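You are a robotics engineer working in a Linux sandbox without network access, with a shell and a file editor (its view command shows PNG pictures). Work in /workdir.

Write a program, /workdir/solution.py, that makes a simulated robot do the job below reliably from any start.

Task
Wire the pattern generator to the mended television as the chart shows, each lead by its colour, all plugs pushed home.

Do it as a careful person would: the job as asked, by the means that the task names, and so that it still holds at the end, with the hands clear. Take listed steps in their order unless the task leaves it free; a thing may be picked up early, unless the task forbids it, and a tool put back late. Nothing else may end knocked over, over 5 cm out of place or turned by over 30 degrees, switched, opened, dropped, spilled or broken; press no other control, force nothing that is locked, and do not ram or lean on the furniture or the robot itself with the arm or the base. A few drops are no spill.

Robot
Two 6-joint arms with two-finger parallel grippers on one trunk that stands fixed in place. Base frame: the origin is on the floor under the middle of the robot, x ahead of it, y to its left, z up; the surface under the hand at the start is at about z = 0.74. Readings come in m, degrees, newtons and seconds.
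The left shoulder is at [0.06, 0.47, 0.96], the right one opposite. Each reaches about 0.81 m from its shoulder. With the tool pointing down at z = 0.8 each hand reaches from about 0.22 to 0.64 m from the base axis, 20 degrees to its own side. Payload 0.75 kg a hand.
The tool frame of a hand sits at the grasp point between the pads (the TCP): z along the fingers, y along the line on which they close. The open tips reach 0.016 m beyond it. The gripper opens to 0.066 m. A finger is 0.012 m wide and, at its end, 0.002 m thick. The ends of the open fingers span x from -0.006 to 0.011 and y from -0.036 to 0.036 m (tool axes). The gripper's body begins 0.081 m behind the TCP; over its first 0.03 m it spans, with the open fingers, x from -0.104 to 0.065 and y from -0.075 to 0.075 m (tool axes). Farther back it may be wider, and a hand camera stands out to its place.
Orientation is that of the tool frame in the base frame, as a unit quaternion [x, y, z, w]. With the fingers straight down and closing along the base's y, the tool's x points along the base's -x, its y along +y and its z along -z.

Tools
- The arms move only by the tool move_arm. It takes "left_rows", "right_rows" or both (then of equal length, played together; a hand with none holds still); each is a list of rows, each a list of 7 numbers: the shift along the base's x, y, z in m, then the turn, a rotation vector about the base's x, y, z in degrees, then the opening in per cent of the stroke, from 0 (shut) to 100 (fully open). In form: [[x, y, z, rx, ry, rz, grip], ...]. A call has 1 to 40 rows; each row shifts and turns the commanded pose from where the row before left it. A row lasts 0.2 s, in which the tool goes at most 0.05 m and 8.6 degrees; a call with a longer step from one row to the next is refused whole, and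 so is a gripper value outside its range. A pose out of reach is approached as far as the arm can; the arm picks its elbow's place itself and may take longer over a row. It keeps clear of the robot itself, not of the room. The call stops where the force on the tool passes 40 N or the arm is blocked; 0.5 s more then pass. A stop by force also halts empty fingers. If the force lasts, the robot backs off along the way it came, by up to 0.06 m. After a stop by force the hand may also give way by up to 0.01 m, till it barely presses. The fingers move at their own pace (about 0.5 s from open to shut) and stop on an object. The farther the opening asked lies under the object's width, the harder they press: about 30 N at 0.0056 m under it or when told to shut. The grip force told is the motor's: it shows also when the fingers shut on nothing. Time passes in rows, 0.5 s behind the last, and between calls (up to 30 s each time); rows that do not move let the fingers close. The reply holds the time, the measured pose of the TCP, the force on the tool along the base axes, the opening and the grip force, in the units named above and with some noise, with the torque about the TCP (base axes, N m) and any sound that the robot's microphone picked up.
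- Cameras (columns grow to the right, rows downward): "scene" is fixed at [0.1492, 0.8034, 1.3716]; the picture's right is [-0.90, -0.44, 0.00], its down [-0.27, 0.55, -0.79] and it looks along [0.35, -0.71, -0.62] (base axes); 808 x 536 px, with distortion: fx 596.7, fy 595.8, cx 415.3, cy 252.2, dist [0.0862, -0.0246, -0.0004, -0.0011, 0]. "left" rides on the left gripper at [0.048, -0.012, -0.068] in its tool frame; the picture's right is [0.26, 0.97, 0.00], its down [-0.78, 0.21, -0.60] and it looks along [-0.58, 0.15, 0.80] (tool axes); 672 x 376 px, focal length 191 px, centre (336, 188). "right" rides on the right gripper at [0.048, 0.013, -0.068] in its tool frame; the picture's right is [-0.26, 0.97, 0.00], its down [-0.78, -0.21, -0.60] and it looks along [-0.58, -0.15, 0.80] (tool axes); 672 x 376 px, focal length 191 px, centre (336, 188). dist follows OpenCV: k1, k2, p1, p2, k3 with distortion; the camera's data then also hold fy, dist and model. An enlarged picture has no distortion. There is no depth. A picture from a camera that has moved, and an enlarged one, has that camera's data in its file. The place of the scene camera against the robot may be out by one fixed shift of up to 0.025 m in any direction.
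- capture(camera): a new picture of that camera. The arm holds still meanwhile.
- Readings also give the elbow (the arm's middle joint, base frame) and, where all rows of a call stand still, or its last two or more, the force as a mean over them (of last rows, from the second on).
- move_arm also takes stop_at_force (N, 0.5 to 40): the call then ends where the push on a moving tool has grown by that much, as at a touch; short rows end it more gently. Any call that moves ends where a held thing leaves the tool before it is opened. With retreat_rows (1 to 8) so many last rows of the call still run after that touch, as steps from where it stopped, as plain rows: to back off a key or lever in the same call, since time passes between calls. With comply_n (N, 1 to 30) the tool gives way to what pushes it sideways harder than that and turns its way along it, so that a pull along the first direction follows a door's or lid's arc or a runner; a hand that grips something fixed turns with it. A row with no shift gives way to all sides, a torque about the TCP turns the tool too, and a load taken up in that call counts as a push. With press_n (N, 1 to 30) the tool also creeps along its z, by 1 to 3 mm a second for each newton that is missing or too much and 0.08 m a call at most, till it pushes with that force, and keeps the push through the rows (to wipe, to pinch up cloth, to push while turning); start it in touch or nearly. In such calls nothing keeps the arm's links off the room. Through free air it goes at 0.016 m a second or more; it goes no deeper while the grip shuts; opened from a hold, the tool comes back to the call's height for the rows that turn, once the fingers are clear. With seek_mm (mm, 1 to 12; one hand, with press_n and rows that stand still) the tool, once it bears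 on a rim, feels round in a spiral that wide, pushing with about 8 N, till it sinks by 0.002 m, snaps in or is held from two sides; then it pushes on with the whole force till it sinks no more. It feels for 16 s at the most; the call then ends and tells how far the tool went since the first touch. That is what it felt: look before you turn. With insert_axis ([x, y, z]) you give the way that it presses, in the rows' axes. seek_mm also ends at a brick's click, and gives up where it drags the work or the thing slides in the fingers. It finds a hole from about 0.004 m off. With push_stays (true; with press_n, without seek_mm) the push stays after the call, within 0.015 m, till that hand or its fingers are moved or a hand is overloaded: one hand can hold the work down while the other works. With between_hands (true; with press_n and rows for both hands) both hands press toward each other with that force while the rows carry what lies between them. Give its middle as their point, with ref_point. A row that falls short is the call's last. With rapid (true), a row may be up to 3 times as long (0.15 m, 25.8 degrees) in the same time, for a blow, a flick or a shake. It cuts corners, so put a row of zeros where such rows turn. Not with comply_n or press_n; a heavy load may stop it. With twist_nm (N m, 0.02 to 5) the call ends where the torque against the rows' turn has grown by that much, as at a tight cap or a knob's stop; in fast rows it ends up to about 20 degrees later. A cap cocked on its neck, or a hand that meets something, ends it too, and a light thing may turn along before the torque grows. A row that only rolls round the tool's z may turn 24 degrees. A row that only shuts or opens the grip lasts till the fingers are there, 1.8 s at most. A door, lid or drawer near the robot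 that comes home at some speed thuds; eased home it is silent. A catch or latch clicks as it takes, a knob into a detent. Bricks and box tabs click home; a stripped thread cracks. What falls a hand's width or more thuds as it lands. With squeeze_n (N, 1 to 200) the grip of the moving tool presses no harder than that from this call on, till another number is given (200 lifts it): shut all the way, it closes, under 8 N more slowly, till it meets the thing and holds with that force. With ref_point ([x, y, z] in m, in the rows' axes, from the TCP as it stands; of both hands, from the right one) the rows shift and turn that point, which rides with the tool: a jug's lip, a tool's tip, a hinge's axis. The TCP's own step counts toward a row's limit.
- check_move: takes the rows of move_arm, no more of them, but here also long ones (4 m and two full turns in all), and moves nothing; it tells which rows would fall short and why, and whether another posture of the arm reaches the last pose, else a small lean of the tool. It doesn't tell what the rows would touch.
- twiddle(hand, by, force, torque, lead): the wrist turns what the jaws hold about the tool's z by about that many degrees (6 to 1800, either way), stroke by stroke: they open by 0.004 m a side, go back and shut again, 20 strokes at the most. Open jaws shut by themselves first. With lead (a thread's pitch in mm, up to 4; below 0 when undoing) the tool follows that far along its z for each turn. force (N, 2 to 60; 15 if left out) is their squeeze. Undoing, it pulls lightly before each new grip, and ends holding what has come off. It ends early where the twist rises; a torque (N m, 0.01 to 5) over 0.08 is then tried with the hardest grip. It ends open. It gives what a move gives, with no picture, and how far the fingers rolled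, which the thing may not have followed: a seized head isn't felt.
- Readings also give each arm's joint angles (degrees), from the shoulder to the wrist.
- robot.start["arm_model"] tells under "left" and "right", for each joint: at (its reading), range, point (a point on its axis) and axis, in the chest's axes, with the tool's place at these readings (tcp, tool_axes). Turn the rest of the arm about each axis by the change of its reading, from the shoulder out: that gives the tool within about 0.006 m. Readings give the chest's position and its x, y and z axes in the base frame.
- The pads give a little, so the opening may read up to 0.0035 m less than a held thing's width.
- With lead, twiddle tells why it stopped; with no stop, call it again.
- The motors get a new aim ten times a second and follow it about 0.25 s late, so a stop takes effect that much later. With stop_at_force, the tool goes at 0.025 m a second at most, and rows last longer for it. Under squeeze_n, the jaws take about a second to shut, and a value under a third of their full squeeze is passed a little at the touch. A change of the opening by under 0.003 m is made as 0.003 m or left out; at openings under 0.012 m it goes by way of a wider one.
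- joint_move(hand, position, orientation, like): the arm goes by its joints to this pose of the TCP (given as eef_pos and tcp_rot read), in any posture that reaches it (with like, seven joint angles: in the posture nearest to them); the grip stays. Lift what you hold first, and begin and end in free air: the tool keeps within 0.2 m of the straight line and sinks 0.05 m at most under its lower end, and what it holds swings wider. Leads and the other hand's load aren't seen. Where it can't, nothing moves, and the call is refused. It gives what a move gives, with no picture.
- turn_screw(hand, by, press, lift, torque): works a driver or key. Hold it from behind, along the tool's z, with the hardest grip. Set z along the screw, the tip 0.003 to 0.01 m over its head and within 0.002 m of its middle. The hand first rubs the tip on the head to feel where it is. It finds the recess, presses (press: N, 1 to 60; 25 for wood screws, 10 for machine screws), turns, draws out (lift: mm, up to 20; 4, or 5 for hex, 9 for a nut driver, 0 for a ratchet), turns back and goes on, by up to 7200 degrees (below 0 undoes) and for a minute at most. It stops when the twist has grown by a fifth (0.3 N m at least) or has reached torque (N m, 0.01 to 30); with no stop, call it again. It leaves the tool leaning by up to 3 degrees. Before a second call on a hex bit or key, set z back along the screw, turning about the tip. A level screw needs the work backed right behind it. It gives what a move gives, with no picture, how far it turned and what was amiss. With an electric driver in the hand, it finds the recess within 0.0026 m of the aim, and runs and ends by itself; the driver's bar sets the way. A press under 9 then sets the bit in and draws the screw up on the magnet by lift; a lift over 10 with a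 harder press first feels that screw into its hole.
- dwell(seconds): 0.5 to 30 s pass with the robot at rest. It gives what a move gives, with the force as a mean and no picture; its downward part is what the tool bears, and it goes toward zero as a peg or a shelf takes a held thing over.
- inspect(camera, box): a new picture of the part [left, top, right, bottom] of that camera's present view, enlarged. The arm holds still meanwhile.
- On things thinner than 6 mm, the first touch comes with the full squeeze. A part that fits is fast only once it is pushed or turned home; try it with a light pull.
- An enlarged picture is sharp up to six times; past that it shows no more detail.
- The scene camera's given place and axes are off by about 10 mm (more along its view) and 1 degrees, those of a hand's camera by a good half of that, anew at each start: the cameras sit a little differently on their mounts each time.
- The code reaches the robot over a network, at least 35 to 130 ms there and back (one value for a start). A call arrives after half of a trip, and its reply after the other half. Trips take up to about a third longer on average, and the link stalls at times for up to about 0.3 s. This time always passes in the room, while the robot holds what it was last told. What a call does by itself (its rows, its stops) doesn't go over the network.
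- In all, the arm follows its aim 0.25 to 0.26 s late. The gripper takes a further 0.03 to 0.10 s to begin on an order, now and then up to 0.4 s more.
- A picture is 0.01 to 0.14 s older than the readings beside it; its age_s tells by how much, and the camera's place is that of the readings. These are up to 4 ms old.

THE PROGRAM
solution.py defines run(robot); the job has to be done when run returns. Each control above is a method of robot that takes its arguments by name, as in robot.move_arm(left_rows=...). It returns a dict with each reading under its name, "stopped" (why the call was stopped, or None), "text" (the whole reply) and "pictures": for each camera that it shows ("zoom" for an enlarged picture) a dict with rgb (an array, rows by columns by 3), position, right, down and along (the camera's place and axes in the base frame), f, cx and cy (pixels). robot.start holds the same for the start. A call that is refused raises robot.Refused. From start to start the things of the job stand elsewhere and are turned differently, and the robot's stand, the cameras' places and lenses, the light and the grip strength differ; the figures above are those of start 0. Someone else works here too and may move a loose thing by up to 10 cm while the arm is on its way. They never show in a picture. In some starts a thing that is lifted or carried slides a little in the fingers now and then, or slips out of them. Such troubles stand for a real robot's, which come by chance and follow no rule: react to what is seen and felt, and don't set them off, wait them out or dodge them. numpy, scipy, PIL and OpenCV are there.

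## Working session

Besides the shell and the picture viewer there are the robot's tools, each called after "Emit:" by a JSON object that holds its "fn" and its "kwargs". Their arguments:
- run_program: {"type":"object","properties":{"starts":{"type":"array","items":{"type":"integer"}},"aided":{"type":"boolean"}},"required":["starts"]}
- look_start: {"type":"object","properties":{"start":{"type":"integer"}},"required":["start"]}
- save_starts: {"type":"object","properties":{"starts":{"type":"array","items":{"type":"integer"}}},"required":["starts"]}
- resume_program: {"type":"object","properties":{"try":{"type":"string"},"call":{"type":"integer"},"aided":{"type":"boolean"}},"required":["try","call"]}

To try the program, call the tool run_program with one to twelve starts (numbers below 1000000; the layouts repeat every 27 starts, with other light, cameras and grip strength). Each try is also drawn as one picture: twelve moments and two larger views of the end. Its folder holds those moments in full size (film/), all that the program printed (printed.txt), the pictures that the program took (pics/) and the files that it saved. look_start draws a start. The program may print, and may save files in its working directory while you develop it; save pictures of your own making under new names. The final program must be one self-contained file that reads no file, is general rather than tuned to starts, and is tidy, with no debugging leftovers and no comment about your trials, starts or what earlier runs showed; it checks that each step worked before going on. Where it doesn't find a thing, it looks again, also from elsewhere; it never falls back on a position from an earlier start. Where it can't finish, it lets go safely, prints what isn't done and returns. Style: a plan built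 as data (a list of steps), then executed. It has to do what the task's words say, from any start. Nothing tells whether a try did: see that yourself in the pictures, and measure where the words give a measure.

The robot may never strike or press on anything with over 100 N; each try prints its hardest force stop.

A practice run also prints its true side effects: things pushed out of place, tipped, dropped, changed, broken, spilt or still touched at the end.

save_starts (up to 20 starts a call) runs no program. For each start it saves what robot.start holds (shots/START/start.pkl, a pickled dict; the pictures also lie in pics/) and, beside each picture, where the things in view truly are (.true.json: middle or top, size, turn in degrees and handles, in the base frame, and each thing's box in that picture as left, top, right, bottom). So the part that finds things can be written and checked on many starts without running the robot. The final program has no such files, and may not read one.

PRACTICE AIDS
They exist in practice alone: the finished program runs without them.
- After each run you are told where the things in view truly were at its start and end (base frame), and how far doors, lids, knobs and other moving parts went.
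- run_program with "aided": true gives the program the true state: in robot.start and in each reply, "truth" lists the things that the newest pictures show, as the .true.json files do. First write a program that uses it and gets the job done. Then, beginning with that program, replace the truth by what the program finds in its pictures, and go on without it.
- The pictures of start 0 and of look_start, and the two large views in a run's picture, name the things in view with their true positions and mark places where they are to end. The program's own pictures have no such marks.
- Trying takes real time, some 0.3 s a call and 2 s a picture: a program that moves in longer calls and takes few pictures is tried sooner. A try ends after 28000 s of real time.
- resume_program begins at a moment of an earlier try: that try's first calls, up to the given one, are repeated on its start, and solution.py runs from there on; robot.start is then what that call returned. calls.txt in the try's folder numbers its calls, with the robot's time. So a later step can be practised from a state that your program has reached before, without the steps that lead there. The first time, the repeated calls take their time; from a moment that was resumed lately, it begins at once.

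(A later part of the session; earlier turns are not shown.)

```bash
cd /workdir/dev; cat v_job.py
```

```text
# ---------------------------------------------------------------- holds

CABLE = 0.0044
HOVER = 0.07
UP = np.array([0, 0, 1.0])


class Hold:
    """A way to take a lying plug: the fingers' frame in the plug's axes, with the tips this high."""

    def __init__(self, shape, tilt, roll, back, raised=0.0, heading=0):
        at_axis = reaching((-back, 0, 0), heading, tilt, roll)
        tips = grid_of([-TIP_HALF, TIP_HALF], np.array([-1, 1]) * (shape.radius + TIP_THICK), [0])
        bite = (shape.radius - raised + (tips @ at_axis[2, :3]).min()) / -at_axis[2, 2]
        self.frame = at_axis @ frame(origin=(0, 0, bite - TIP_Z))
        self.back, self.raised, self.roll, self.bite = back, raised, roll, bite
        self.up = rot("z", heading) @ rot("x", roll) @ UP
        self.firm = is_firm(shape, inv(self.frame), 0.0029)
        if self.firm:
            self.cost = abs(tilt - 30) / 15 + abs(roll) / 8 + 150 * abs(back - shape.middle - 0.002)
        else:
            self.cost = 10 + 1500 * max(0, 0.0045 - bite) + abs(roll) / 20 + heading / 360

    def over(self, plug, height):
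        return plug @ frame(origin=height * self.up) @ self.frame


def squared(held):
    """The held plug's frame, turned about its own axis to stand square to the fingers."""
    ahead = held[:3, 0]
    up = unit(np.cross(ahead, [0, -np.sign(ahead[0]), 0]))
    return frame(np.stack([ahead, np.cross(up, ahead), up], 1), held[:3, 3])


def is_firm(shape, held, least_bite=0.0014):
    """Whether a plug that lies so in the fingers can be pushed into a socket."""
    ahead, tip = held[:3, 0], held[:3, 3]
    if ahead[0] < 0.5:
        return False
    back = tip[0] / ahead[0]
    bite = TIP_Z - (tip - back * ahead)[2]
    return bool(19 < np.degrees(np.arcsin(ahead[2])) < 42 and abs(ahead[1]) < 0.12 and bite > least_bite
                and abs(back - shape.middle - 0.001) < 0.009)


def holds_for(shape, raised):
    """All holds that are worth a thought, with the fingertips this far over the plug's underside."""
    backs = shape.middle + np.array([0.002, -0.003, 0.006])
    holds = [Hold(shape, tilt, roll, back, raised)
             for tilt in (30, 25, 35, 21) for roll in (0, 5, -5, 10, -10) for back in backs]
    holds += [Hold(shape, tilt, roll, back, raised, heading)
              for tilt in (0, 10, 20) for roll in (0, 8, -8, 16, -16, 24, -24, 32, -32)
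              for back in shape.middle + np.array([0, -0.007, 0.007]) for heading in (0, 180)]
    return [hold for hold in holds if hold.bite > 0.0009]


class Plug:
    """A plug that lies on the table, and the maps of what was last seen round it."""

    def __init__(self, colour, pose):
        self.colour, self.shape, self.pose = colour, SHAPES[colour], pose
        self.maps = []

    @property
    def centre(self):
        return self.shape.centre(self.pose)

    def opening_for(self, hold):
        """The widest opening at which the fingers come down on no other lead, or None."""
        radius, widest = self.shape.radius, 0.0045 if abs(hold.roll) < 12 else 0.0033
        if not self.maps or self.centre[2] - radius + hold.raised > TABLE + CABLE - 0.0012:
            return 2 * (radius + widest)
        table, clutter = self.maps[0]
        for spare in (widest, 0.0026):
            across = radius + np.arange(0.0025, spare + 0.0028, 0.001)
            points = grid_of(np.arange(-0.007, 0.0071, 0.002) - hold.back, np.r_[across, -across], [0])
            if View.sample(clutter, table.pixels(apply(self.pose, points))).max() < 0.5:
                return 2 * (radius + spare)
        return None


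# ---------------------------------------------------------------- finding plugs

SURVEY = ((0.31, 0.30, 0.19, 0, 24), (0.33, 0.05, 0.19, 0, 24), (0.37, 0.27, 0.19, 0, 25),
          (0.35, 0.10, 0.17, 90, 25), (0.27, 0.14, 0.19, 0, 22), (0.35, 0.30, 0.17, 90, 25),
          (0.39, 0.0, 0.13, 0, 28), (0.39, 0.16, 0.13, 0, 28))


class Lookout(Bench):
    """Keeps track of the plugs that lie on the table."""

    def __init__(self, robot):
        super().__init__(robot)
        self.loose = []

    def use(self, hand):
        self.park(self.other(hand))
        return hand

    def lacking(self, colour):
        return (sum(socket.colour == colour and not socket.filled for socket in self.sockets)
                - sum(plug.colour == colour for plug in self.loose))

    def table_map(self, hand, view, middle, half):
        return TableMap(view, hand.camera(view), middle, half, self.boxes())

    def fit_lying(self, hand, view, shape, guess, either_way=False):
        """A lying plug's pose, found round the guess, and the quality of the fit."""
        camera = hand.camera(view)
        tries = grid_of(np.arange(-6, 6.1, 2) / 1000, np.arange(-3, 3.1, 1) / 1000, [-0.003, 0, 0.004], [0],
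                        np.radians([-8, -4, 0, 4, 8]))
        spread = np.array([0.01, 0.01, 0.005, 0.05, 0.2])
        seen, quality = max((shape.fit(view, inv(camera) @ pose, spread, tries)
                             for pose in [guess, shape.reversed(guess)][:1 + either_way]), key=lambda fit: fit[1])
        dev_log("plugfit", "black" if shape is COAX else "red", seen, quality)  #D
        return shape.lying(camera @ seen), quality

    def confirm(self, hand, colour, guess):
        """Look closely at what seems to be a plug. Gives it, or None."""
        shape = SHAPES[colour]
        view = hand.look(shape.centre(guess)[None], 0.042)
        table = self.table_map(hand, view, shape.centre(guess), (0.08, 0.08))
        near = [pose for _, pose in table.plugs(colour)
                if np.linalg.norm(shape.centre(pose) - shape.centre(guess)) < 0.02]
        pose, quality = self.fit_lying(hand, view, shape, (near or [guess])[0], either_way=True)
        if quality < 0.66 or abs(shape.centre(pose)[2] - TABLE - 0.008) > 0.016:
            return None
        plug = Plug(colour, pose)
        plug.maps = [(table, table.clutter(colour, pose))]
        dev_log("clutter", colour, table.image, plug.maps[0][1])  #D
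        return plug

    def survey(self, colours=tuple(SHAPES), near=(0.35, 0.3)):
        """Look over the table from one place after another till all loose plugs are known."""
        posts = [(rank // 2, hand,
                  reaching((x, y if hand.sign > 0 else -0.15 - y, TABLE + z), hand.sign * heading, tilt))
                 for rank, (x, y, z, heading, tilt) in enumerate(SURVEY) for hand in self.hands.values()]
        refuted = []
        for _, hand, post in sorted(posts, key=lambda p: (p[0], np.linalg.norm(p[2][:2, 3] - near))):
            if not any(self.lacking(colour) > 0 for colour in colours):
                return
            self.use(hand).opening = STROKE
            path = self.route(hand, post) if self.can_stand(hand, post, STROKE, 0.012) else None
            if path is None or not hand.follow(path):
                continue
            table = self.table_map(hand, hand.look(), (0.39, post[1, 3]), (0.21, 0.3))
            dev_log("map", table.image, table.seen, table.corner)  #D
            for colour in colours:
                for score, pose in table.plugs(colour):
                    centre = SHAPES[colour].centre(pose)
                    known = [plug.centre for plug in self.loose if plug.colour == colour]
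                    known += [spot for name, spot, best in refuted if name == colour and score < best + 0.05]
                    if (score < 0.68 or self.lacking(colour) <= 0
                            or any(np.linalg.norm(centre - spot) < 0.03 for spot in known)):
                        continue
                    plug = self.confirm(hand, colour, pose)
                    dev_log("survey", colour, score, centre, plug is not None)  #D
                    if plug:
                        self.loose.append(Plug(colour, plug.pose))
                    else:
                        refuted.append((colour, centre, score))

    def look_again(self, hand, plug):
        """Find the plug anew from above, where it is now. True if it is there."""
        twins = [other.centre for other in self.loose if other.colour == plug.colour and other is not plug]
        table = self.table_map(hand, hand.look(), plug.centre, (0.16, 0.16))
        for score, pose in table.plugs(plug.colour)[:3]:
            centre = plug.shape.centre(pose)
            if score > 0.55 and all(np.linalg.norm(centre - twin) > np.linalg.norm(centre - plug.centre)
                                    for twin in twins):
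                found = self.confirm(hand, plug.colour, pose)
                if found:
                    break
        else:
            found = self.confirm(hand, plug.colour, plug.pose)
        if found:
            plug.pose = found.pose
            plug.maps = found.maps + [(table, table.clutter(plug.colour, plug.pose, shadows=True))]
        return bool(found)

    def plug_for(self, socket):
        """Of a lead's loose ends, the one on the side of the socket's device."""
        ends = [plug for plug in self.loose if plug.colour == socket.colour]
        return max(ends, key=lambda plug: plug.centre[1] * self.hands[socket.device.side].sign, default=None)


# ---------------------------------------------------------------- taking and laying down

class Handler(Lookout):
    """Takes plugs off the table and lays them down again."""

    def __init__(self, robot):
        super().__init__(robot)
        self.holds = {shape: sorted(holds_for(shape, 0) + holds_for(shape, CABLE), key=lambda hold: hold.cost)
                      for shape in (PHONO, COAX)}

    def clearance(self, hand, poses, width, boxes, start=None):
        """Least room of the arm at these poses, which follow each other, or -1 if out of reach."""
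        balls = hand_balls(width)
        least = np.inf
        for pose in poses:
            placed = np.c_[apply(pose, balls[:, :3]), balls[:, 3]]
            least = min(least, room_left(placed, boxes), room_left(placed[:len(BODY_BALLS)], [TABLE_TOP]))
            if least < 0:
                return least
        for pose in poses:
            start = hand.arm.solve(pose, start)
            if start is None:
                return -1
            least = min(least, room_left(arm_balls(hand, start, width)[-4:], boxes))
        return least

    def seating(self, hand, socket, held):
        """The turn about the socket's axis at which this hand can plug in, or None."""
        shape, boxes = SHAPES[socket.colour], self.boxes(socket)
        for spin in (0, 8, -8, 16, -16, 24, -24, 32, -32):
            poses = [socket.pose @ frame(rot("x", spin), shift) @ inv(held)
                     for shift in ((shape.pin + 0.002, 0, 0), (-0.03, 0, 0.006), (-0.07, 0, 0.07))]
            if self.clearance(hand, poses, 0.026, boxes) > 0.005 and hand.arm.solve(poses[0])[2] > np.radians(32):
                return spin
        return None

    def choose_hold(self, plug, socket, boxes=None):
        """The best (cost, hand, hold, opening) for taking the plug, or None."""
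        boxes = self.boxes() if boxes is None else boxes
        best, seats = None, {}
        for hold in self.holds[plug.shape]:
            if best and hold.cost >= best[0]:
                break
            opening = plug.opening_for(hold)
            if opening is None:
                continue
            for hand in self.hands.values():
                cost = hold.cost + 0.6 * (hand.side != socket.device.side) + 150 * (2 * plug.shape.radius + 0.009 - opening)
                if best and cost >= best[0]:
                    continue
                room = self.clearance(hand, [hold.over(plug.pose, h) for h in (0, 0.025, 0.05, HOVER)], opening, boxes)
                if room < 0.005:
                    continue
                if hold.firm:
                    key = hand, round(hold.frame[2, 0] ** 2 + hold.frame[1, 0] ** 2, 2)
                    if key not in seats:
                        seats[key] = self.seating(hand, socket, squared(inv(hold.frame)))
                    cost += 15 if seats[key] is None else abs(seats[key]) / 30
                cost += 150 * max(0, 0.014 - room)
                if best is None or cost < best[0]:
                    best = cost, hand, hold, opening
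        return best

    def in_hand(self, hand, shape, guess, face=None):
        """Where the plug lies in the fingers, or None where it isn't there."""
        if hand.width < 0.002:
            return None
        view = hand.look(apply(hand.pose @ guess, [(0, 0, 0), (-shape.length, 0, 0)]), 0.009)
        spread = np.array([0.01, 0.002, 0.005, 0.3, 0.1])
        narrow = grid_of(np.arange(-4, 4.1, 2) / 1000, [-0.001, 0, 0.001], [-0.002, 0, 0.002],
                         np.radians([-5, 0, 5]), np.radians([-3, 0, 3]))
        wide = grid_of(np.arange(-16, 16.1, 2) / 1000, [0], [-0.004, 0, 0.004], np.radians(np.arange(-40, 41, 8)),
                       np.radians([-5, 0, 5]))
        best = None
        for tries in (narrow, wide):
            fit = shape.fit(view, inv(hand.mount) @ guess, spread, tries, face)
            best = fit if best is None or fit[1] > best[1] else best
            if best[1] > 0.78:
                break
        dev_log("plugfit", "black" if shape is COAX else "red", *best)  #D
        return squared(hand.mount @ best[0]) if best[1] > 0.58 else None

    def get_over(self, plug, socket):
        """Bring a hand over the plug and see it from there. Gives the hand, hold and opening."""
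        hand, hovering = None, False
        plug.maps = []
        for _ in range(5):
            choice = self.choose_hold(plug, socket)
            if choice is None and plug.maps:
                choice = self.choose_hold(Plug(plug.colour, plug.pose), socket)
            if choice is None:
                raise Trouble("no way to take its plug")
            _, hand, hold, opening = choice
            goal = hold.over(plug.pose, HOVER)
            way = gap(hand.pose, goal)
            if hovering and np.linalg.norm(way[:3]) < 0.03 and np.linalg.norm(way[3:]) < 0.7:
                return hand, hold, opening
            self.use(hand).opening = 0.05
            self.go(hand, goal, margin=0.01)
            hovering = self.look_again(hand, plug)
            if not hovering:
                self.loose = [other for other in self.loose if other.colour != plug.colour]
                raise Trouble("its plug is no longer where it was seen")
        raise Trouble("its plug doesn't lie still")

    def lower(self, hand, plug, hold, opening):
        """Bring the open fingers down on both sides of the plug. Gives the way they came."""
        hand.opening = opening
        hand.slide(hold.over(plug.pose, HOVER - 0.015))
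        hand.slide(hold.over(plug.pose, 0.026), 0.015)
        pose, quality = self.fit_lying(hand, hand.look(plug.centre[None], 0.04), plug.shape, plug.pose)
        if quality < 0.6:
            raise Trouble("its plug has gone from under the hand")
        plug.pose, down = pose, -pose[:3, :3] @ hold.up
< truncated lines 301-348 >
...self.boxes() + [other.box() for other in self.sockets if other is not socket]
        shape, spots = plug.shape, []
        body = grid_of(np.arange(-shape.length, 0.001, 0.003), np.arange(-0.024, 0.0241, 0.002), [0])
        weight = np.where(np.abs(body[:, 0] + shape.middle) < 0.014, 1, 0.3) * ramp(-abs(body[:, 1]), -0.028, -0.014)
        for along, across in grid_of(np.arange(-0.07, 0.011, 0.01), np.arange(-0.13, 0.131, 0.005)):
            pose = plug.pose @ frame(origin=(along, across, 0))
            pose[2, 3] = TABLE + shape.radius
            mess, seen = np.max([[View.sample(layer, table.pixels(apply(pose, body))) for layer in (clutter, table.seen)]
                                 for table, clutter in plug.maps], 0)
            mess *= weight
            if shape.centre(pose)[0] > 0.27:
                spots.append((np.hypot(0.7 * along, across) + 0.1 * mess.max() + 0.4 * mess.mean()
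                              + 0.06 * (1 - seen.mean()), pose))
        straight = Hold(shape, 30, 0, shape.middle + 0.002)
        for _, pose in sorted(spots, key=lambda spot: spot[0]):
            later = [straight.over(pose, height) for height in (0, 0.04)]
            if (self.clearance(hand, [hold.over(pose, height) for height in (0, 0.025, 0.05)], 0.024, self.boxes()) > 0.006
                    and any(self.clearance(taker, later, 0.024, crowded) > 0.018 for taker in self.hands.values())):
                return pose
        return plug.pose

    def lay_down(self, hand, plug, hold, held, spot):
        shape = plug.shape
        goal = hold.over(spot, 0)
        balls = shape.balls(goal @ held)
        goal = moved_by(goal, UP * max(0, TABLE - (balls[:, 2] - balls[:, 3]).min() - 0.001))
        up = spot[:3, :3] @ hold.up
        self.go(hand, moved_by(goal, 0.045 * up), shape.balls(held), margin=0.008)
        for height in (0.02, 0.007, 0.002):
            hand.slide(moved_by(goal, height * up), 0.008)
        hand.grip(2 * shape.radius + 0.008)
        plug.pose = shape.lying(hand.pose @ held)
        plug.pose[2, 3] = TABLE + shape.radius
        hand.slide(moved_by(hand.pose, 0.055 * up), 0.012)


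# ---------------------------------------------------------------- plugging in

def tip_at(socket, hand, held):
    """The held plug's tip in the socket's axes."""
    return apply(inv(socket.pose) @ hand.pose, held[:3, 3])


def snapped(hand):
    return "snap" in hand.heard or "click" in hand.heard


class Job(Handler):
    """Plugs the leads in and makes sure of them."""

    def see_device(self, hand, device, spread):
        """Set the device's place to what this hand sees now. Gives the panel in the camera's axes."""
        sighted = self.sight(hand, device, spread)
        if sighted:
            device.pose = hand.camera() @ sighted[1]
            if spread != "close":
                device.pose = levelled(device.pose)
        return sighted and sighted[1]

    def face(self, hand, socket, extra=(), aside=0.0):
        """Bring the hand before the socket and see the panel. Gives it in the camera's axes."""
        device = socket.device
        for _ in range(3):
            before = device.pose = levelled(device.pose)
            inward = aside - 0.3 * device.panel.socket(socket.name)[1, 3]
            posts = [socket.pose @ reaching((-0.095, inward, 0.06), 0, tilt) for tilt in (46, 41, 36, 30, 24)]
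            post = next((post for post in posts if self.can_stand(hand, post, hand.width, 0.005)), posts[-1])
            self.go(hand, post, extra, margin=0.01)
            panel = self.see_device(hand, device, "near")
            panel = self.see_device(hand, device, "far") if panel is None else panel
            if panel is None:
                self.find(hand, device)
            elif np.linalg.norm(gap(before, device.pose)[:3]) < 0.025:
                return panel
        raise Trouble(f"the {device.name}'s panel isn't to be made out")

    def measure(self, hand, socket, held, strict=True):
        """Look at the panel and the held plug. Gives the plug's pose in the fingers."""
        panel = self.see_device(hand, socket.device, "close")
        if panel is None and strict:
            raise Trouble("the socket isn't to be made out")
        held = self.in_hand(hand, SHAPES[socket.colour], held, panel)
        if held is None:
            raise Trouble("its plug has slipped in the fingers")
        dev_log("measure", inv(socket.pose) @ hand.pose @ held, held)  #D
        return held

    def enter(self, hand, socket, held, spin):
        """Lead the held plug's pin into the socket. Gives its pose in the fingers; sets the depth."""
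        shape = SHAPES[socket.colour]

        def goal(depth, up=0.0):
            return socket.pose @ frame(rot("x", spin), (depth, 0, up)) @ inv(held)

        def depth():
            return tip_at(socket, hand, held)[0]

        def advance(step, gain=0.4):
            if not hand.creep(goal(depth() + step), held[:3, 3], socket.pose[:3, 0], gain):
                raise Trouble("the hand was stopped before the socket")
            dev_log("advance", step, tip_at(socket, hand, held), hand.force @ socket.pose[:3, :3])  #D

        def lean(forces, until, feeling=0.0):
            for force in hand.push(goal(0), held[:3, 3], socket.pose[:3, 0], forces, feeling):
                dev_log("push", force, tip_at(socket, hand, held), hand.heard, np.round(hand.force @ socket.pose[:3, :3]), np.degrees(gap(goal(0), hand.pose)[3:]).round(1))  #D
                if snapped(hand) or depth() > until or np.linalg.norm(tip_at(socket, hand, held)[1:]) > 0.003:
                    break

        self.face(hand, socket, shape.balls(held))
        hand.slide(goal(-0.04, 0.02), 0.015)
        for _ in range(4):
            hand.slide(goal(-0.026, 0.002), 0.01)
            held = self.measure(hand, socket, held, strict=False)
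            if not is_firm(shape, held):
                break
            advance(max(0.003, -0.018 - depth()), 1)
            for _ in range(3):
                advance(np.clip(-0.007 - depth(), 0.002, 0.004))
            held = self.measure(hand, socket, held)
            hand.strain, hand.heard = np.zeros(6), ""
            for _ in range(8):
                if depth() > 0.002 or hand.held_back(held[:3, 3], socket.pose[:3, 0]) > 0.0025 and depth() > -0.001:
                    break
                advance(0.0028 if depth() < -0.0005 else 0.002)
            if -0.001 < depth() < 0.003:
                lean((3, 4, 5), 0.003, feeling=2.0)
            if depth() > 0.003:
                lean((6, 9, 12), shape.pin + 0.001)
            hand.relax()
            if not snapped(hand):
                held = self.measure(hand, socket, held)
            if snapped(hand) or depth() > 0.003 and np.linalg.norm(tip_at(socket, hand, held)[1:]) < 0.003:
                socket.depth, socket.snapped = min(depth(), shape.pin), snapped(hand)
                break
            self.draw_back(hand, socket, held)
        return held

    def draw_back(self, hand, socket, held):
        """Take the held plug straight away from the panel."""
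        axes = socket.pose[:3, :3]
        depth = tip_at(socket, hand, held)[0]
        if depth > -0.03:
            hand.slide(moved_by(hand.pose, axes @ [min(-0.004, -0.008 - depth), 0, 0]), 0.005)
            hand.slide(moved_by(hand.pose, axes @ [-0.034 - tip_at(socket, hand, held)[0], 0, 0.006]), 0.01)

    def let_go(self, hand, socket):
        hand.grip(0.025)
        hand.slide(moved_by(hand.pose, hand.pose[:3, :3] @ [0, 0, -0.028]), 0.008)

    def check(self, hand, socket):
        """See whether a plug is in the socket, and how far."""
        shape, collar = SHAPES[socket.colour], SHAPES[socket.colour].parts[1, 0]
        tries = grid_of(np.arange(-12, 1.1, 1) / 1000, [-0.001, 0, 0.001], [-0.002, 0, 0.001],
                        np.radians([-5, 0]), [0])
        self.use(hand).opening = 0.025
        socket.home = False
        for aside in (0, 0.04 * hand.sign, -0.03 * hand.sign):
            panel = self.face(hand, socket, aside=aside)
            mouth = panel @ socket.device.panel.socket(socket.name)
            view = hand.look(apply(hand.camera() @ mouth, [(0, 0, 0), (-shape.length, 0, 0)]), 0.012)
            seen, quality = shape.fit(view, mouth @ frame(origin=(shape.pin, 0, 0)),
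                                      np.array([0.01, 0.002, 0.002, 0.1, 0.1]), tries, panel)
            dev_log("plugfit", "black" if shape is COAX else "red", seen, quality)  #D
            eye, point = inv(mouth)[:3, 3], apply(inv(mouth) @ seen, (-collar, 0, 0))
            on_axis = eye + (point - eye) * eye[2] / (eye[2] - point[2])
            dev_log("say", "check", round(quality, 2), (1000 * (on_axis + [collar, 0, 0])).round(1), (1000 * point[2]).round(1), socket.snapped)  #D
            if quality > 0.6 and abs(point[2]) < 0.005 and abs(on_axis[1]) < 0.003:
                socket.depth = on_axis[0] + collar
                socket.snapped &= socket.depth > shape.pin - 0.0015
                socket.home = socket.snapped
                return
        socket.depth, socket.snapped = None, False

    def press_home(self, hand, socket):
        """Take the plug that sticks in the socket behind its shoulder, and push till it snaps home."""
        shape, axis = SHAPES[socket.colour], socket.pose[:3, 0]
        held = inv(reaching((0.0005 - shape.length, 0, 0), 0, 30) @ frame(origin=(0, 0, 0.0065 - TIP_Z)))
        spin = self.seating(hand, socket, held)
        if spin is None:
            raise Trouble("the hand has no room to push its plug home")
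        point = apply(held, (-shape.length, 0, 0))

        def goal(up=0.0):
            return socket.pose @ frame(rot("x", spin), (socket.depth, 0, 0)) @ frame(origin=(0, 0, up)) @ inv(held)

        hand.opening = 0.024
        hand.slide(moved_by(goal(0.026), -0.004 * axis), 0.015)
        self.see_device(hand, socket.device, "close")
        for up, gain in ((0.016, 1), (0.007, 0.6), (0.002, 0.5), (0, 0.5)):
            hand.creep(goal(up), point, -socket.pose[:3, 2], gain)
        hand.grip(0)
        dev_log("say", "regrip", hand.width, (1000 * apply(inv(goal()) @ hand.pose, point) - 1000 * point).round(1))  #D
        hand.strain, hand.heard = np.zeros(6), ""
        force = 0
        if hand.width > 0.002:
            for force in hand.push(hand.pose, point, axis, (7, 12, 16, 19, 22, 25, 28)):
                dev_log("push", force, tip_at(socket, hand, held), hand.heard, np.round(hand.force @ socket.pose[:3, :3]), np.degrees(gap(goal(), hand.pose)[3:]).round(1), hand.width)  #D
                if snapped(hand) or tip_at(socket, hand, held)[0] > shape.pin + 0.009:
                    break
            hand.relax()
        socket.snapped = snapped(hand) or force > 24 and socket.depth > shape.pin - 0.001
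        self.let_go(hand, socket)

    def fetch(self, socket, aside):
        """Take the socket's plug off the table. It ends in the socket, or in a better place."""
        if self.lacking(socket.colour) > 0:
            self.survey([socket.colour], socket.pose[:2, 3])
        plug = self.plug_for(socket)
        if plug is None:
            raise Trouble("its plug isn't to be found")
        hand, hold, opening = self.get_over(plug, socket)
        dev_log("hold", str(socket), hand.side, hold.__dict__, opening, aside)  #D
        print(socket.colour[0] + socket.device.name[0] + hand.side[0], round(hold.cost, 1), end=" ")  #D
        held = self.take(hand, plug, hold, opening)
        try:
            if not aside and hand.width < 2 * plug.shape.radius and is_firm(plug.shape, held):
                spin = self.seating(hand, socket, held)
                held = held if spin is None else self.enter(hand, socket, held, spin)
        finally:
            if socket.filled:
                self.loose.remove(plug)
                self.let_go(hand, socket)
            else:
                self.put_back(hand, socket, plug, hold, held)
        return hand

    def put_back(self, hand, socket, plug, hold, held):
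        """Lay a plug that can't be plugged in as it is held on the table."""
        try:
            if np.linalg.norm(tip_at(socket, hand, held)[1:]) < 0.015:
                self.draw_back(hand, socket, held)
            if hand.width > 0.002:
                self.lay_down(hand, plug, hold, held, self.free_spot(plug, socket, hand, hold))
                print("laid;", end=" ")  #D
                return
        except Trouble:
            hand.slide(moved_by(hand.pose, UP * (TABLE + 0.025 - hand.pose[2, 3])), 0.008)
        self.loose.remove(plug)
        hand.grip(0.025)
        hand.slide(moved_by(hand.pose, UP * max(0.01, TABLE + 0.1 - hand.pose[2, 3])), 0.012)

    def connect(self, socket, aside=False):
        """One go at a socket."""
        hand = self.hands[socket.device.side]
        if not socket.filled:
            hand = self.fetch(socket, aside)
            if not socket.filled:
                return
        self.check(hand, socket)
        for _ in range(3):
            if socket.filled and not socket.home:
                print("p", end="")  #D
                self.press_home(hand, socket)
                self.check(hand, socket)
        if not socket.home:
            raise Trouble("its plug doesn't go home" if socket.filled else "its plug has come out again")
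        print(" in;", end=" ")  #D

    def next_socket(self):
        """The socket to see to next, and whether its plug only has to be put out of the way.

        Plugs that lie close to the sockets go first, before other plugs and leads hang over them.
        """
        waiting = [socket for socket in self.sockets if not socket.home]
        mouths = np.array([socket.pose[:2, 3] for socket in self.sockets])
        plugs = {socket: self.plug_for(socket) for socket in waiting if not socket.filled and self.plug_for(socket)}

        def nearness(socket):
            if socket not in plugs:
                return 0.0 if socket.filled else 1.0
            own = np.linalg.norm(socket.pose[:2, 3] - plugs[socket].centre[:2])
            return np.linalg.norm(mouths - plugs[socket].centre[:2], axis=1).min() + 0.1 * own

        def effort(socket, more=()):
            plug = Plug(socket.colour, plugs[socket].pose)
            return (self.choose_hold(plug, socket, self.boxes() + list(more)) or [np.inf])[0]

        def hinders(socket, other):
            close = np.linalg.norm(plugs[other].centre[:2] - socket.pose[:2, 3]) < 0.17
            return other is not socket and close and effort(other, [socket.box()]) > effort(other) + 2

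        waiting.sort(key=lambda socket: (socket.setbacks, nearness(socket)))
        for socket in waiting:
            if socket.setbacks > waiting[0].setbacks or socket not in plugs and socket is not waiting[0]:
                break
            if socket not in plugs or not any(hinders(socket, other) for other in plugs):
                return socket, False
        return waiting[0], True
```

```bash
cd /workdir/dev; sed -n 232,292p v_job.py; cat e9.py e15.py res.py rec.py mkres.py
```

```text
                continue
            for hand in self.hands.values():
                cost = hold.cost + 0.6 * (hand.side != socket.device.side) + 150 * (2 * plug.shape.radius + 0.009 - opening)
                if best and cost >= best[0]:
                    continue
                room = self.clearance(hand, [hold.over(plug.pose, h) for h in (0, 0.025, 0.05, HOVER)], opening, boxes)
                if room < 0.005:
                    continue
                if hold.firm:
                    key = hand, round(hold.frame[2, 0] ** 2 + hold.frame[1, 0] ** 2, 2)
                    if key not in seats:
                        seats[key] = self.seating(hand, socket, squared(inv(hold.frame)))
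                    cost += 15 if seats[key] is None else abs(seats[key]) / 30
                cost += 150 * max(0, 0.014 - room)
                if best is None or cost < best[0]:
                    best = cost, hand, hold, opening
        return best

    def in_hand(self, hand, shape, guess, face=None):
        """Where the plug lies in the fingers, or None where it isn't there."""
        if hand.width < 0.002:
            return None
        view = hand.look(apply(hand.pose @ guess, [(0, 0, 0), (-shape.length, 0, 0)]), 0.009)
        spread = np.array([0.01, 0.002, 0.005, 0.3, 0.1])
        narrow = grid_of(np.arange(-4, 4.1, 2) / 1000, [-0.001, 0, 0.001], [-0.002, 0, 0.002],
                         np.radians([-5, 0, 5]), np.radians([-3, 0, 3]))
        wide = grid_of(np.arange(-16, 16.1, 2) / 1000, [0], [-0.004, 0, 0.004], np.radians(np.arange(-40, 41, 8)),
                       np.radians([-5, 0, 5]))
        best = None
        for tries in (narrow, wide):
            fit = shape.fit(view, inv(hand.mount) @ guess, spread, tries, face)
            best = fit if best is None or fit[1] > best[1] else best
            if best[1] > 0.78:
                break
        dev_log("plugfit", "black" if shape is COAX else "red", *best)  #D
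        return squared(hand.mount @ best[0]) if best[1] > 0.58 else None

    def get_over(self, plug, socket):
        """Bring a hand over the plug and see it from there. Gives the hand, hold and opening."""
        hand, hovering = None, False
        plug.maps = []
        for _ in range(5):
            choice = self.choose_hold(plug, socket)
            if choice is None and plug.maps:
                choice = self.choose_hold(Plug(plug.colour, plug.pose), socket)
            if choice is None:
                raise Trouble("no way to take its plug")
            _, hand, hold, opening = choice
            goal = hold.over(plug.pose, HOVER)
            way = gap(hand.pose, goal)
            if hovering and np.linalg.norm(way[:3]) < 0.03 and np.linalg.norm(way[3:]) < 0.7:
                return hand, hold, opening
            self.use(hand).opening = 0.05
            self.go(hand, goal, margin=0.01)
            hovering = self.look_again(hand, plug)
            if not hovering:
                self.loose = [other for other in self.loose if other.colour != plug.colour]
                raise Trouble("its plug is no longer where it was seen")
        raise Trouble("its plug doesn't lie still")

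    def lower(self, hand, plug, hold, opening):
def run(robot):
    b=Job(robot)
    for h in b.hands.values(): b.learn_mount(h); b.park(h)
    for d in b.devices.values():
        h=b.hands[d.side]; b.record(h,d,b.find(h,d)); b.park(h)
    for h in b.hands.values(): b.learn_arm(h); b.park(h)
    b.survey(); print('found',len(b.loose))
    for k in range(18):
        if all(s.home for s in b.sockets): break
        s,aside=b.next_socket()
        try: b.connect(s,aside)
        except Trouble as e: print('!',e,end='; '); dev_log('trouble',str(e)); s.setbacks+=1
    for h in b.hands.values(): b.park(h)
    print('\nhome',sum(s.home for s in b.sockets))
SIDE=4.0
def run(robot):
    b=restore(robot)
    hand=[h for h in b.hands.values() if h.opening==0][0]
    s=[s for s in b.sockets if s.filled and not s.home][0]
    shape=SHAPES[s.colour]; R=s.pose[:3,:3]; axis=R[:,0]
    held=inv(reaching((0.0005-shape.length,0,0),0,30)@frame(origin=(0,0,0.0065-TIP_Z)))
    point=apply(held,(-shape.length,0,0)); p0=apply(hand.pose,point); T0=hand.pose
    hand.heard=''
    np.set_printoptions(precision=1,suppress=True)
    trim=np.zeros(6)
    for n,F in enumerate((5,10,13,13,13,15,15,15,17,17,17,19,19,21)):
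        J=hand.jacobian(point)[:3]; load=(F*axis)@J/STIFFNESS
        start=hand.q+hand.lag+hand.strain
        back=hand.step_toward(T0,point,axis,0,1,0.5); trim+=0.7*back
        mid=hand.q+back+trim+load
        aims=[start+(mid-start)*k for k in(.5,1)]
        ph=np.radians(np.arange(0,1080,45)); amp=np.minimum(1,np.minimum(np.arange(1,25)/2,np.arange(24,0,-1)/5))
        for a,k in zip(ph,amp):
            f=SIDE*(n>1)*k*(np.cos(a)*R[:,2]+np.sin(a*(2/3 if n%2 else 1))*R[:,1]); d=f@J/STIFFNESS
            aims.append(mid+d+k*PLAY*np.array([0,np.cos(a),np.sin(a),0,0,0]) if n<2 else mid+d+k*PLAY*np.tanh(3*d/np.abs(SIDE*np.hypot(R[:,2]@J,R[:,1]@J)/STIFFNESS+1e-9))*[0,1,1,0,0,0])
        if not hand.command(aims+[mid]): print('stopped'); break
        hand.lag=np.zeros(6); hand.strain=mid-hand.q
        print(F,(apply(hand.pose,point)-p0)@R*1e3,np.degrees(gap(T0,hand.pose)[3:])@R,(hand.force@R).round(),hand.heard)
        if snapped(hand): break
    hand.relax()
def restore(robot):
    import pickle,glob
    t=robot.start['t']
    f=min(glob.glob('/workdir/dev/states/*.pkl'),key=lambda f:abs(float(f.split('/')[-1][:-4])-t))
    S=pickle.load(open(f,'rb')); now=robot.start
    robot.start=S['start']; b=Job(robot)
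    for s,d in S['hands'].items(): b.hands[s].__dict__.update(d); b.hands[s].note(now if 'left_tcp_rot' in now else S['last'])
    for n,(p,m) in S['devices'].items(): b.devices[n].pose,b.devices[n].moves=p,m
    for s,d in zip(b.sockets,S['sockets']): s.__dict__.update(d)
    b.loose=[Plug(c,p) for c,p in S['loose']]
    print(S['name'],t)
    return b

import pickle as _pickle, traceback as _tb, time as _time
class _Rec:
    def __init__(s,r): s.r=r; s.start=r.start; s.Refused=r.Refused; s.n=0
    def __getattr__(s,name):
        f=getattr(s.r,name)
        def g(**k):
            r=f(**k); s.n+=1
            q=dict(r); q['pictures']={c:{a:(cv2.imencode('.png',b,[cv2.IMWRITE_PNG_COMPRESSION,1])[1] if a=='rgb' else b) for a,b in p.items()} for c,p in (r.get('pictures') or {}).items()}
            DEV.append(('call',(s.n,name,k,q))); return r
        return g
_run=run
def run(robot):
    DEV.append(('start',robot.start))
    t=_time.process_time()
    try: _run(_Rec(robot))
    except Exception: print(_tb.format_exc()[-900:])
    finally:
        print('cpu',round(_time.process_time()-t))
        _pickle.dump(DEV,open('log.pkl','wb'))
# mkres.py run start call ... : store the program's state at these calls for resume_program
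from replay import *
import sys,os
def plain(b):
    S={'hands':{s:{k:getattr(h,k) for k in('offsets','lag','strain','mount','opening','heard')} for s,h in b.hands.items()},
       'devices':{n:(d.pose,d.moves) for n,d in b.devices.items()},
       'sockets':[{k:v for k,v in s.__dict__.items() if k not in('device','name','colour')} for s in b.sockets],
       'loose':[(p.colour,p.pose) for p in b.loose]}
    return S
if __name__=='__main__':
    run,st=int(sys.argv[1]),int(sys.argv[2]); os.makedirs('states',exist_ok=True)
    L=log(run,st); start=[v for k,v in L if k=='start'][0]; calls=[v for k,v in L if k=='call']
    for c in map(int,sys.argv[3:]):
        g,b=replay(run,st,c); S=plain(b); S['start']=start
        last=[v for v in calls[:c] if v[1]=='move_arm'][-1]; S['last']={k:v for k,v in last[3].items() if k!='pictures'}
        S['name']=(run,st,c)
        pickle.dump(S,open('states/%.2f.pkl'%calls[c-1][3]['t'],'wb')); print(c,calls[c-1][1],calls[c-1][3]['t'])
```

```bash
cd /workdir/dev; cat v_bench.py
```

```text
# ---------------------------------------------------------------- the bench

CHART = (("yellow", "VIDEO", "VIDEO"), ("white", "LEFT", "LEFT"), ("red", "RIGHT", "RIGHT"),
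         ("black", "RF OUT", "AERIAL"))
TABLE = 0.74
OUTSIDE = np.eye(4)
OFFSET_SPREAD = np.radians([1.0, 1.2, 1.2, 3, 3, 3])
ROBOT_BASE = (OUTSIDE, np.array([-0.5, -1, 0]), np.array([0.185, 1, 0.842]))
SEARCHES = {
    "far": ((190, 80), np.exp(np.arange(-0.3, 0.31, 0.075)),
            [(a, 0, b) for a in (-4, 0, 4) for b in range(-32, 33, 8)]),
    "near": ((44, 36), np.exp(np.arange(-0.15, 0.16, 0.05)), [(a, 0, b) for a in (-3, 0, 3) for b in (-6, 0, 6)])}
TABLE_TOP = (OUTSIDE, np.array([0, -2, 0]), np.array([2, 2, TABLE]))


class Device:
    """The generator or the television: its panel, and where that stands once it is seen."""

    def __init__(self, name, side):
        self.name, self.side, self.panel = name, side, PANELS[name]
        self.pose = None
        self.moves = 0

    def boxes(self):
        if self.pose is None:
            return []
        return [(self.pose, np.array(low) / 1000, np.array(high) / 1000) for low, high in self.panel.bulk]

    def corners(self):
        half, top = self.panel.width / 2000, self.panel.top / 1000
        return np.array([(0, y, z) for y in (half, -half) for z in (0, top)])

    def marks(self):
        return np.vstack([self.corners()] + [self.panel.socket(n)[:3, 3] for n in self.panel.sockets])


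class Socket:
    """A socket that the chart names, and the colour of the lead that belongs in it."""

    def __init__(self, device, name, colour):
        self.device, self.name, self.colour = device, name, colour
        self.depth = None
        self.snapped = self.home = False
        self.setbacks = 0

    def __str__(self):
        return f"the {self.colour} lead in {self.name} of the {self.device.name}"

    @property
    def filled(self):
        return self.depth is not None

    @property
    def pose(self):
        return self.device.pose @ self.device.panel.socket(self.name)

    def box(self):
        return self.pose, np.array([-0.05, -0.007, -0.008]), np.array([0, 0.007, 0.007])


def standing(x, y, heading):
    return frame(rot("z", heading), (x, y, TABLE))


def levelled(pose):
    """The panel stood upright on the table, with its sockets where the pose has them."""
    middle = apply(pose, (0, 0, SOCKET_HEIGHT / 1000))
    return standing(middle[0], middle[1], heading_of(pose))


class Bench:
    """The two hands and the two devices: getting about, and knowing where things stand."""

    def __init__(self, robot):
        self.hands = {side: Hand(robot, side) for side in ("left", "right")}
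        self.devices = {"generator": Device("generator", "left"),
                        "television": Device("television", "right")}
        self.sockets = [Socket(device, name, colour) for colour, *names in CHART
                        for device, name in zip(self.devices.values(), names)]
        self.sightings = []

    # -- getting about

    def other(self, hand):
        return self.hands["right" if hand.side == "left" else "left"]

    def boxes(self, but=None):
        return ([ROBOT_BASE] + [box for device in self.devices.values() for box in device.boxes()]
                + [socket.box() for socket in self.sockets if socket.filled and socket is not but])

    def room(self, hand, path, width, extra=()):
        """Least distance of the arm from everything but the table, along these angles."""
        balls = np.vstack([arm_balls(hand, q, width, extra) for q in path])
        other = self.other(hand)
        theirs = arm_balls(other, other.q, other.width)
        apart = np.linalg.norm(balls[:, None, :3] - theirs[:, :3], axis=-1) - balls[:, 3:] - theirs[:, 3]
        return min(room_left(balls, self.boxes()), apart.min() - 0.02)

    def route(self, hand, goal, extra=(), margin=0.015):
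        """A clear path of angles to the pose, or None."""
        end = hand.arm.solve(goal)
        if end is None:
            return None
        width, begin = max(hand.width, hand.opening), hand.pose

        def clear(path):
            balls = np.vstack([arm_balls(hand, q, width, extra) for q in path])
            return min(self.room(hand, path, width, extra), room_left(balls, [TABLE_TOP]) - 0.012)

        def raised(pose, height, pull):
            x, _, z = pose[:3, 3]
            return moved_by(pose, (pull * (0.37 - x), 0, max(0, TABLE + height - z)))

        need = min(margin, clear([hand.q]) - 0.002, clear([end]) - 0.002)
        stride = 0.02 if len(extra) else ROW_SHIFT
        best, most = None, min(need, 0.004) - 0.002
        for height, pull in [(0, 0)] + [(h, p) for h in (0.08, 0.12, 0.17, 0.26) for p in (0, 0.5, 1)]:
            out = hand.line(raised(begin, height, pull)) if height else [hand.q]
            back = hand.line(raised(goal, height, pull), end) if height else []
            if out is None or back is None:
                continue
            back = back[::-1] + [end]
            path = (out if height else []) + hand.swing(out[-1], back[0], stride) + back[1:]
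            left = clear(path)
            if left >= need:
                return path
            if left > most:
                best, most = path, left
        return best

    def go(self, hand, goal, extra=(), margin=0.015):
        path = self.route(hand, goal, extra, margin)
        if path is None:
            raise Trouble(f"no clear way for the {hand.side} hand")
        if not hand.follow(path):
            raise Trouble(f"the {hand.side} hand was stopped on its way")

    def can_stand(self, hand, pose, width, margin):
        q = hand.arm.solve(pose)
        return q is not None and self.room(hand, [q], width) >= margin

    def park(self, hand):
        goal = reaching((0.31, hand.sign * 0.5, TABLE + 0.2), hand.sign * 60, 10)
        if np.linalg.norm(hand.pose[:3, 3] - goal[:3, 3]) > 0.05:
            self.go(hand, goal)

    # -- the hand's camera

    def learn_mount(self, hand):
        """Find where the camera sits, from its view of the open fingers over the table."""
        hand.opening = STROKE
        best = None
        for x, y, heading in ((0.33, 0.36, 90), (0.36, 0.44, 70), (0.31, 0.26, 100)):
            self.go(hand, reaching((x, hand.sign * y, TABLE + 0.14), hand.sign * heading, 10))
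            tips = apply(hand.pose, [(0, y, TIP_Z) for y in (-STROKE / 2, STROKE / 2)])
            fit = fit_mount(hand.side, [hand.look(), hand.look(tips, 0.026)], hand.width)
            best = fit if best is None or fit[1] > best[1] else best
            if best[1] > 0.85:
                break
        dev_log("mount", hand.side, best)  #D
        if best[1] < 0.6:
            raise Trouble(f"the {hand.side} camera doesn't show its fingers clearly")
        hand.mount = best[0]

    # -- the devices

    def match(self, device, view, guess, spread):
        """The panel's pose in the camera's axes and the quality of the fit, searched round a guess."""
        if spread == "close":
            fits = [device.panel.refine(view, pose, 0.01, 0.22) for pose in device.panel.track(view, guess)]
        else:
            found = device.panel.search(view, guess, *SEARCHES[spread])
            fits = [device.panel.refine(view, pose, 0.05, 0.6) for score, pose in found[:2] if score > 0.25]
        dev_log("match", device.name, spread, 0 if spread == "close" else found[0][0], [f[1] for f in fits])  #D
        return max(fits, key=lambda fit: fit[1], default=(guess, 0.0))

    def sight(self, hand, device, spread, guess=None):
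        """Look at a panel. Gives the view and the panel's pose in its axes, or None."""
        guess = device.pose if guess is None else guess
        if spread == "far":
            view = hand.look()
            rough, quality = self.match(device, view, inv(hand.camera()) @ guess, spread)
            if quality < 0.45:
                return None
            guess, spread = hand.camera() @ rough, "near"
        view = hand.look(apply(guess, device.corners()), 0.03 if spread == "near" else 0.01)
        seen, quality = self.match(device, view, inv(hand.camera()) @ guess, spread)
        upright = (hand.camera() @ seen)[2, 2] > np.cos(np.radians(12))
        return (view, seen) if quality > 0.64 and upright else None

    def find(self, hand, device):
        """Search for a device from several places."""
        ahead = standing(0.5, 0.08 if device.side == "left" else -0.21, 0)
        guess = ahead if device.pose is None else device.pose
        for x, aside, height in ((0.34, 0, 0.22), (0.32, 0.09, 0.24), (0.32, -0.09, 0.24), (0.29, 0, 0.2)):
            y = hand.sign * max(0.0, hand.sign * (guess[1, 3] + aside))
            post = reaching((x, y, TABLE + height), 0, 48)
            if not self.can_stand(hand, post, hand.width, 0.02):
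                continue
            self.go(hand, post)
            sighted = self.sight(hand, device, "far", moved_by(guess, (0, aside, 0)))
            if sighted:
                device.pose = levelled(hand.camera() @ sighted[1])
                device.moves += 1
                return sighted
        raise Trouble(f"the {device.name} is not to be seen")

    def record(self, hand, device, sighted):
        view, seen = sighted
        marks = device.marks()
        marks = marks[view.inside(view.project(apply(seen, marks)))]
        self.sightings.append((hand, view.motors, (device, device.moves), marks, apply(seen, marks), seen))
        return self.adjust()

    def adjust(self):
        """Fit the joints' offsets and the devices' places to all sightings; gives the miss."""
        hands = list(self.hands.values())
        places = {key: levelled(hand.arm.pose(motors + hand.offsets) @ hand.mount @ seen)
                  for hand, motors, key, _, _, seen in self.sightings}

        def unpack(x):
            poses = {key: nudge(pose, np.r_[dx, dy, 0, 0, 0, spin])
                     for (key, pose), (dx, dy, spin) in zip(places.items(), x[12:].reshape(-1, 3))}
            return dict(zip(hands, x[:12].reshape(2, 6))), poses

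        def misses(x):
            offsets, poses = unpack(x)
            parts = []
            for hand, motors, key, marks, points, _ in self.sightings:
                camera = hand.arm.pose(motors + offsets[hand]) @ hand.mount
                expected = apply(inv(camera) @ poses[key], marks)
                parts.append((unit(expected) - unit(points)).ravel() / 0.004)
            return np.concatenate(parts)

        start = np.r_[hands[0].offsets, hands[1].offsets, np.zeros(3 * len(places))]
        fit = least_squares(lambda x: np.r_[misses(x), x[:12] / np.tile(OFFSET_SPREAD, 2)], start, loss="soft_l1",
                            x_scale=0.01, max_nfev=15)
        offsets, poses = unpack(fit.x)
        for hand in hands:
            hand.offsets = offsets[hand]
        for (device, moves), pose in poses.items():
            if moves == device.moves:
                device.pose = pose
        miss = 0.004 * np.sqrt(np.mean(misses(fit.x) ** 2))
        dev_log("adjust", np.degrees(fit.x[:12]), miss, {k[0].name: p for k, p in poses.items()})  #D
        return miss

    def telling(self, hand, device, q):
        """What a view of the panel in this posture tells of the offsets and the two devices."""
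        pose, _, J = hand.arm.spread(q)
        eye = (pose @ hand.mount)[:3, 3]
        column = 6 + 3 * list(self.devices).index(device.name)
        rows = []
        for mark in apply(device.pose, device.corners()):
            shift = np.zeros((3, 12))
            shift[:, :6] = J[:3] + np.cross(J[3:].T, mark - pose[:3, 3]).T
            shift[:, column:column + 3] = -np.c_[np.eye(3)[:, :2], np.cross([0, 0, 1], mark - device.pose[:3, 3])]
            ray = mark - eye
            rows.append((shift - np.outer(unit(ray), unit(ray) @ shift)) / np.linalg.norm(ray) / 0.004)
        rows = np.vstack(rows)
        return rows.T @ rows

    def viewpoints(self, hand):
        """Postures, far apart, in which the hand's camera has a whole panel in view."""
        chance, found = np.random.default_rng(1), []
        visible = past_fingers(hand.mount, hand.opening)
        known = [device for device in self.devices.values() if device.pose is not None]
        for k in range(2500):
            device = known[k % len(known)]
            x, y, z, heading, tilt, roll = chance.uniform([-0.24, -0.2, 0.07, -60, 15, -25],
                                                          [-0.06, 0.2, 0.26, 100, 55, 25])
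            post = device.pose @ reaching((x, y, z), hand.sign * heading, tilt, roll)
            marks = apply(inv(post @ hand.mount) @ device.pose, device.marks())
            facing = -apply(inv(device.pose) @ post, hand.mount[:3, 3])[0] / np.linalg.norm(marks, axis=1).mean()
            if facing < 0.42 or not (hand.lens.inside(hand.lens.project(marks), 14) & visible(marks)).all():
                continue
            q = hand.arm.solve(post)
            if q is not None and q[4] > 0.45 and self.room(hand, [q], hand.opening) > 0.025:
                found.append((device, post, self.telling(hand, device, q)))
        return found

    def learn_arm(self, hand, wanted=7):
        """Find how far the joints' readings are out, by viewing the panels in many postures."""
        known = np.diag(1 / np.r_[OFFSET_SPREAD, [0.1] * 6] ** 2)
        hand.opening = 0.04
        posts, count = self.viewpoints(hand), 0
        for _ in range(min(2 * wanted, len(posts))):
            gains = [np.linalg.slogdet(known + told)[1] for _, _, told in posts]
            device, post, told = posts.pop(int(np.argmax(gains)))
            path = self.route(hand, post, margin=0.025)
            if path is None or not hand.follow(path):
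                continue
            sighted = self.sight(hand, device, "near") or self.sight(hand, device, "far")
            if sighted:
                off = np.linalg.norm((hand.camera() @ sighted[1] - device.pose)[:2, 3])
                device.moves += off > (0.05 if count < 2 else 0.02)
                self.record(hand, device, sighted)
                known, count = known + told, count + 1
            if count == wanted:
                break
        if count < 3:
            raise Trouble(f"the {hand.side} camera got too few views of the panels")
```

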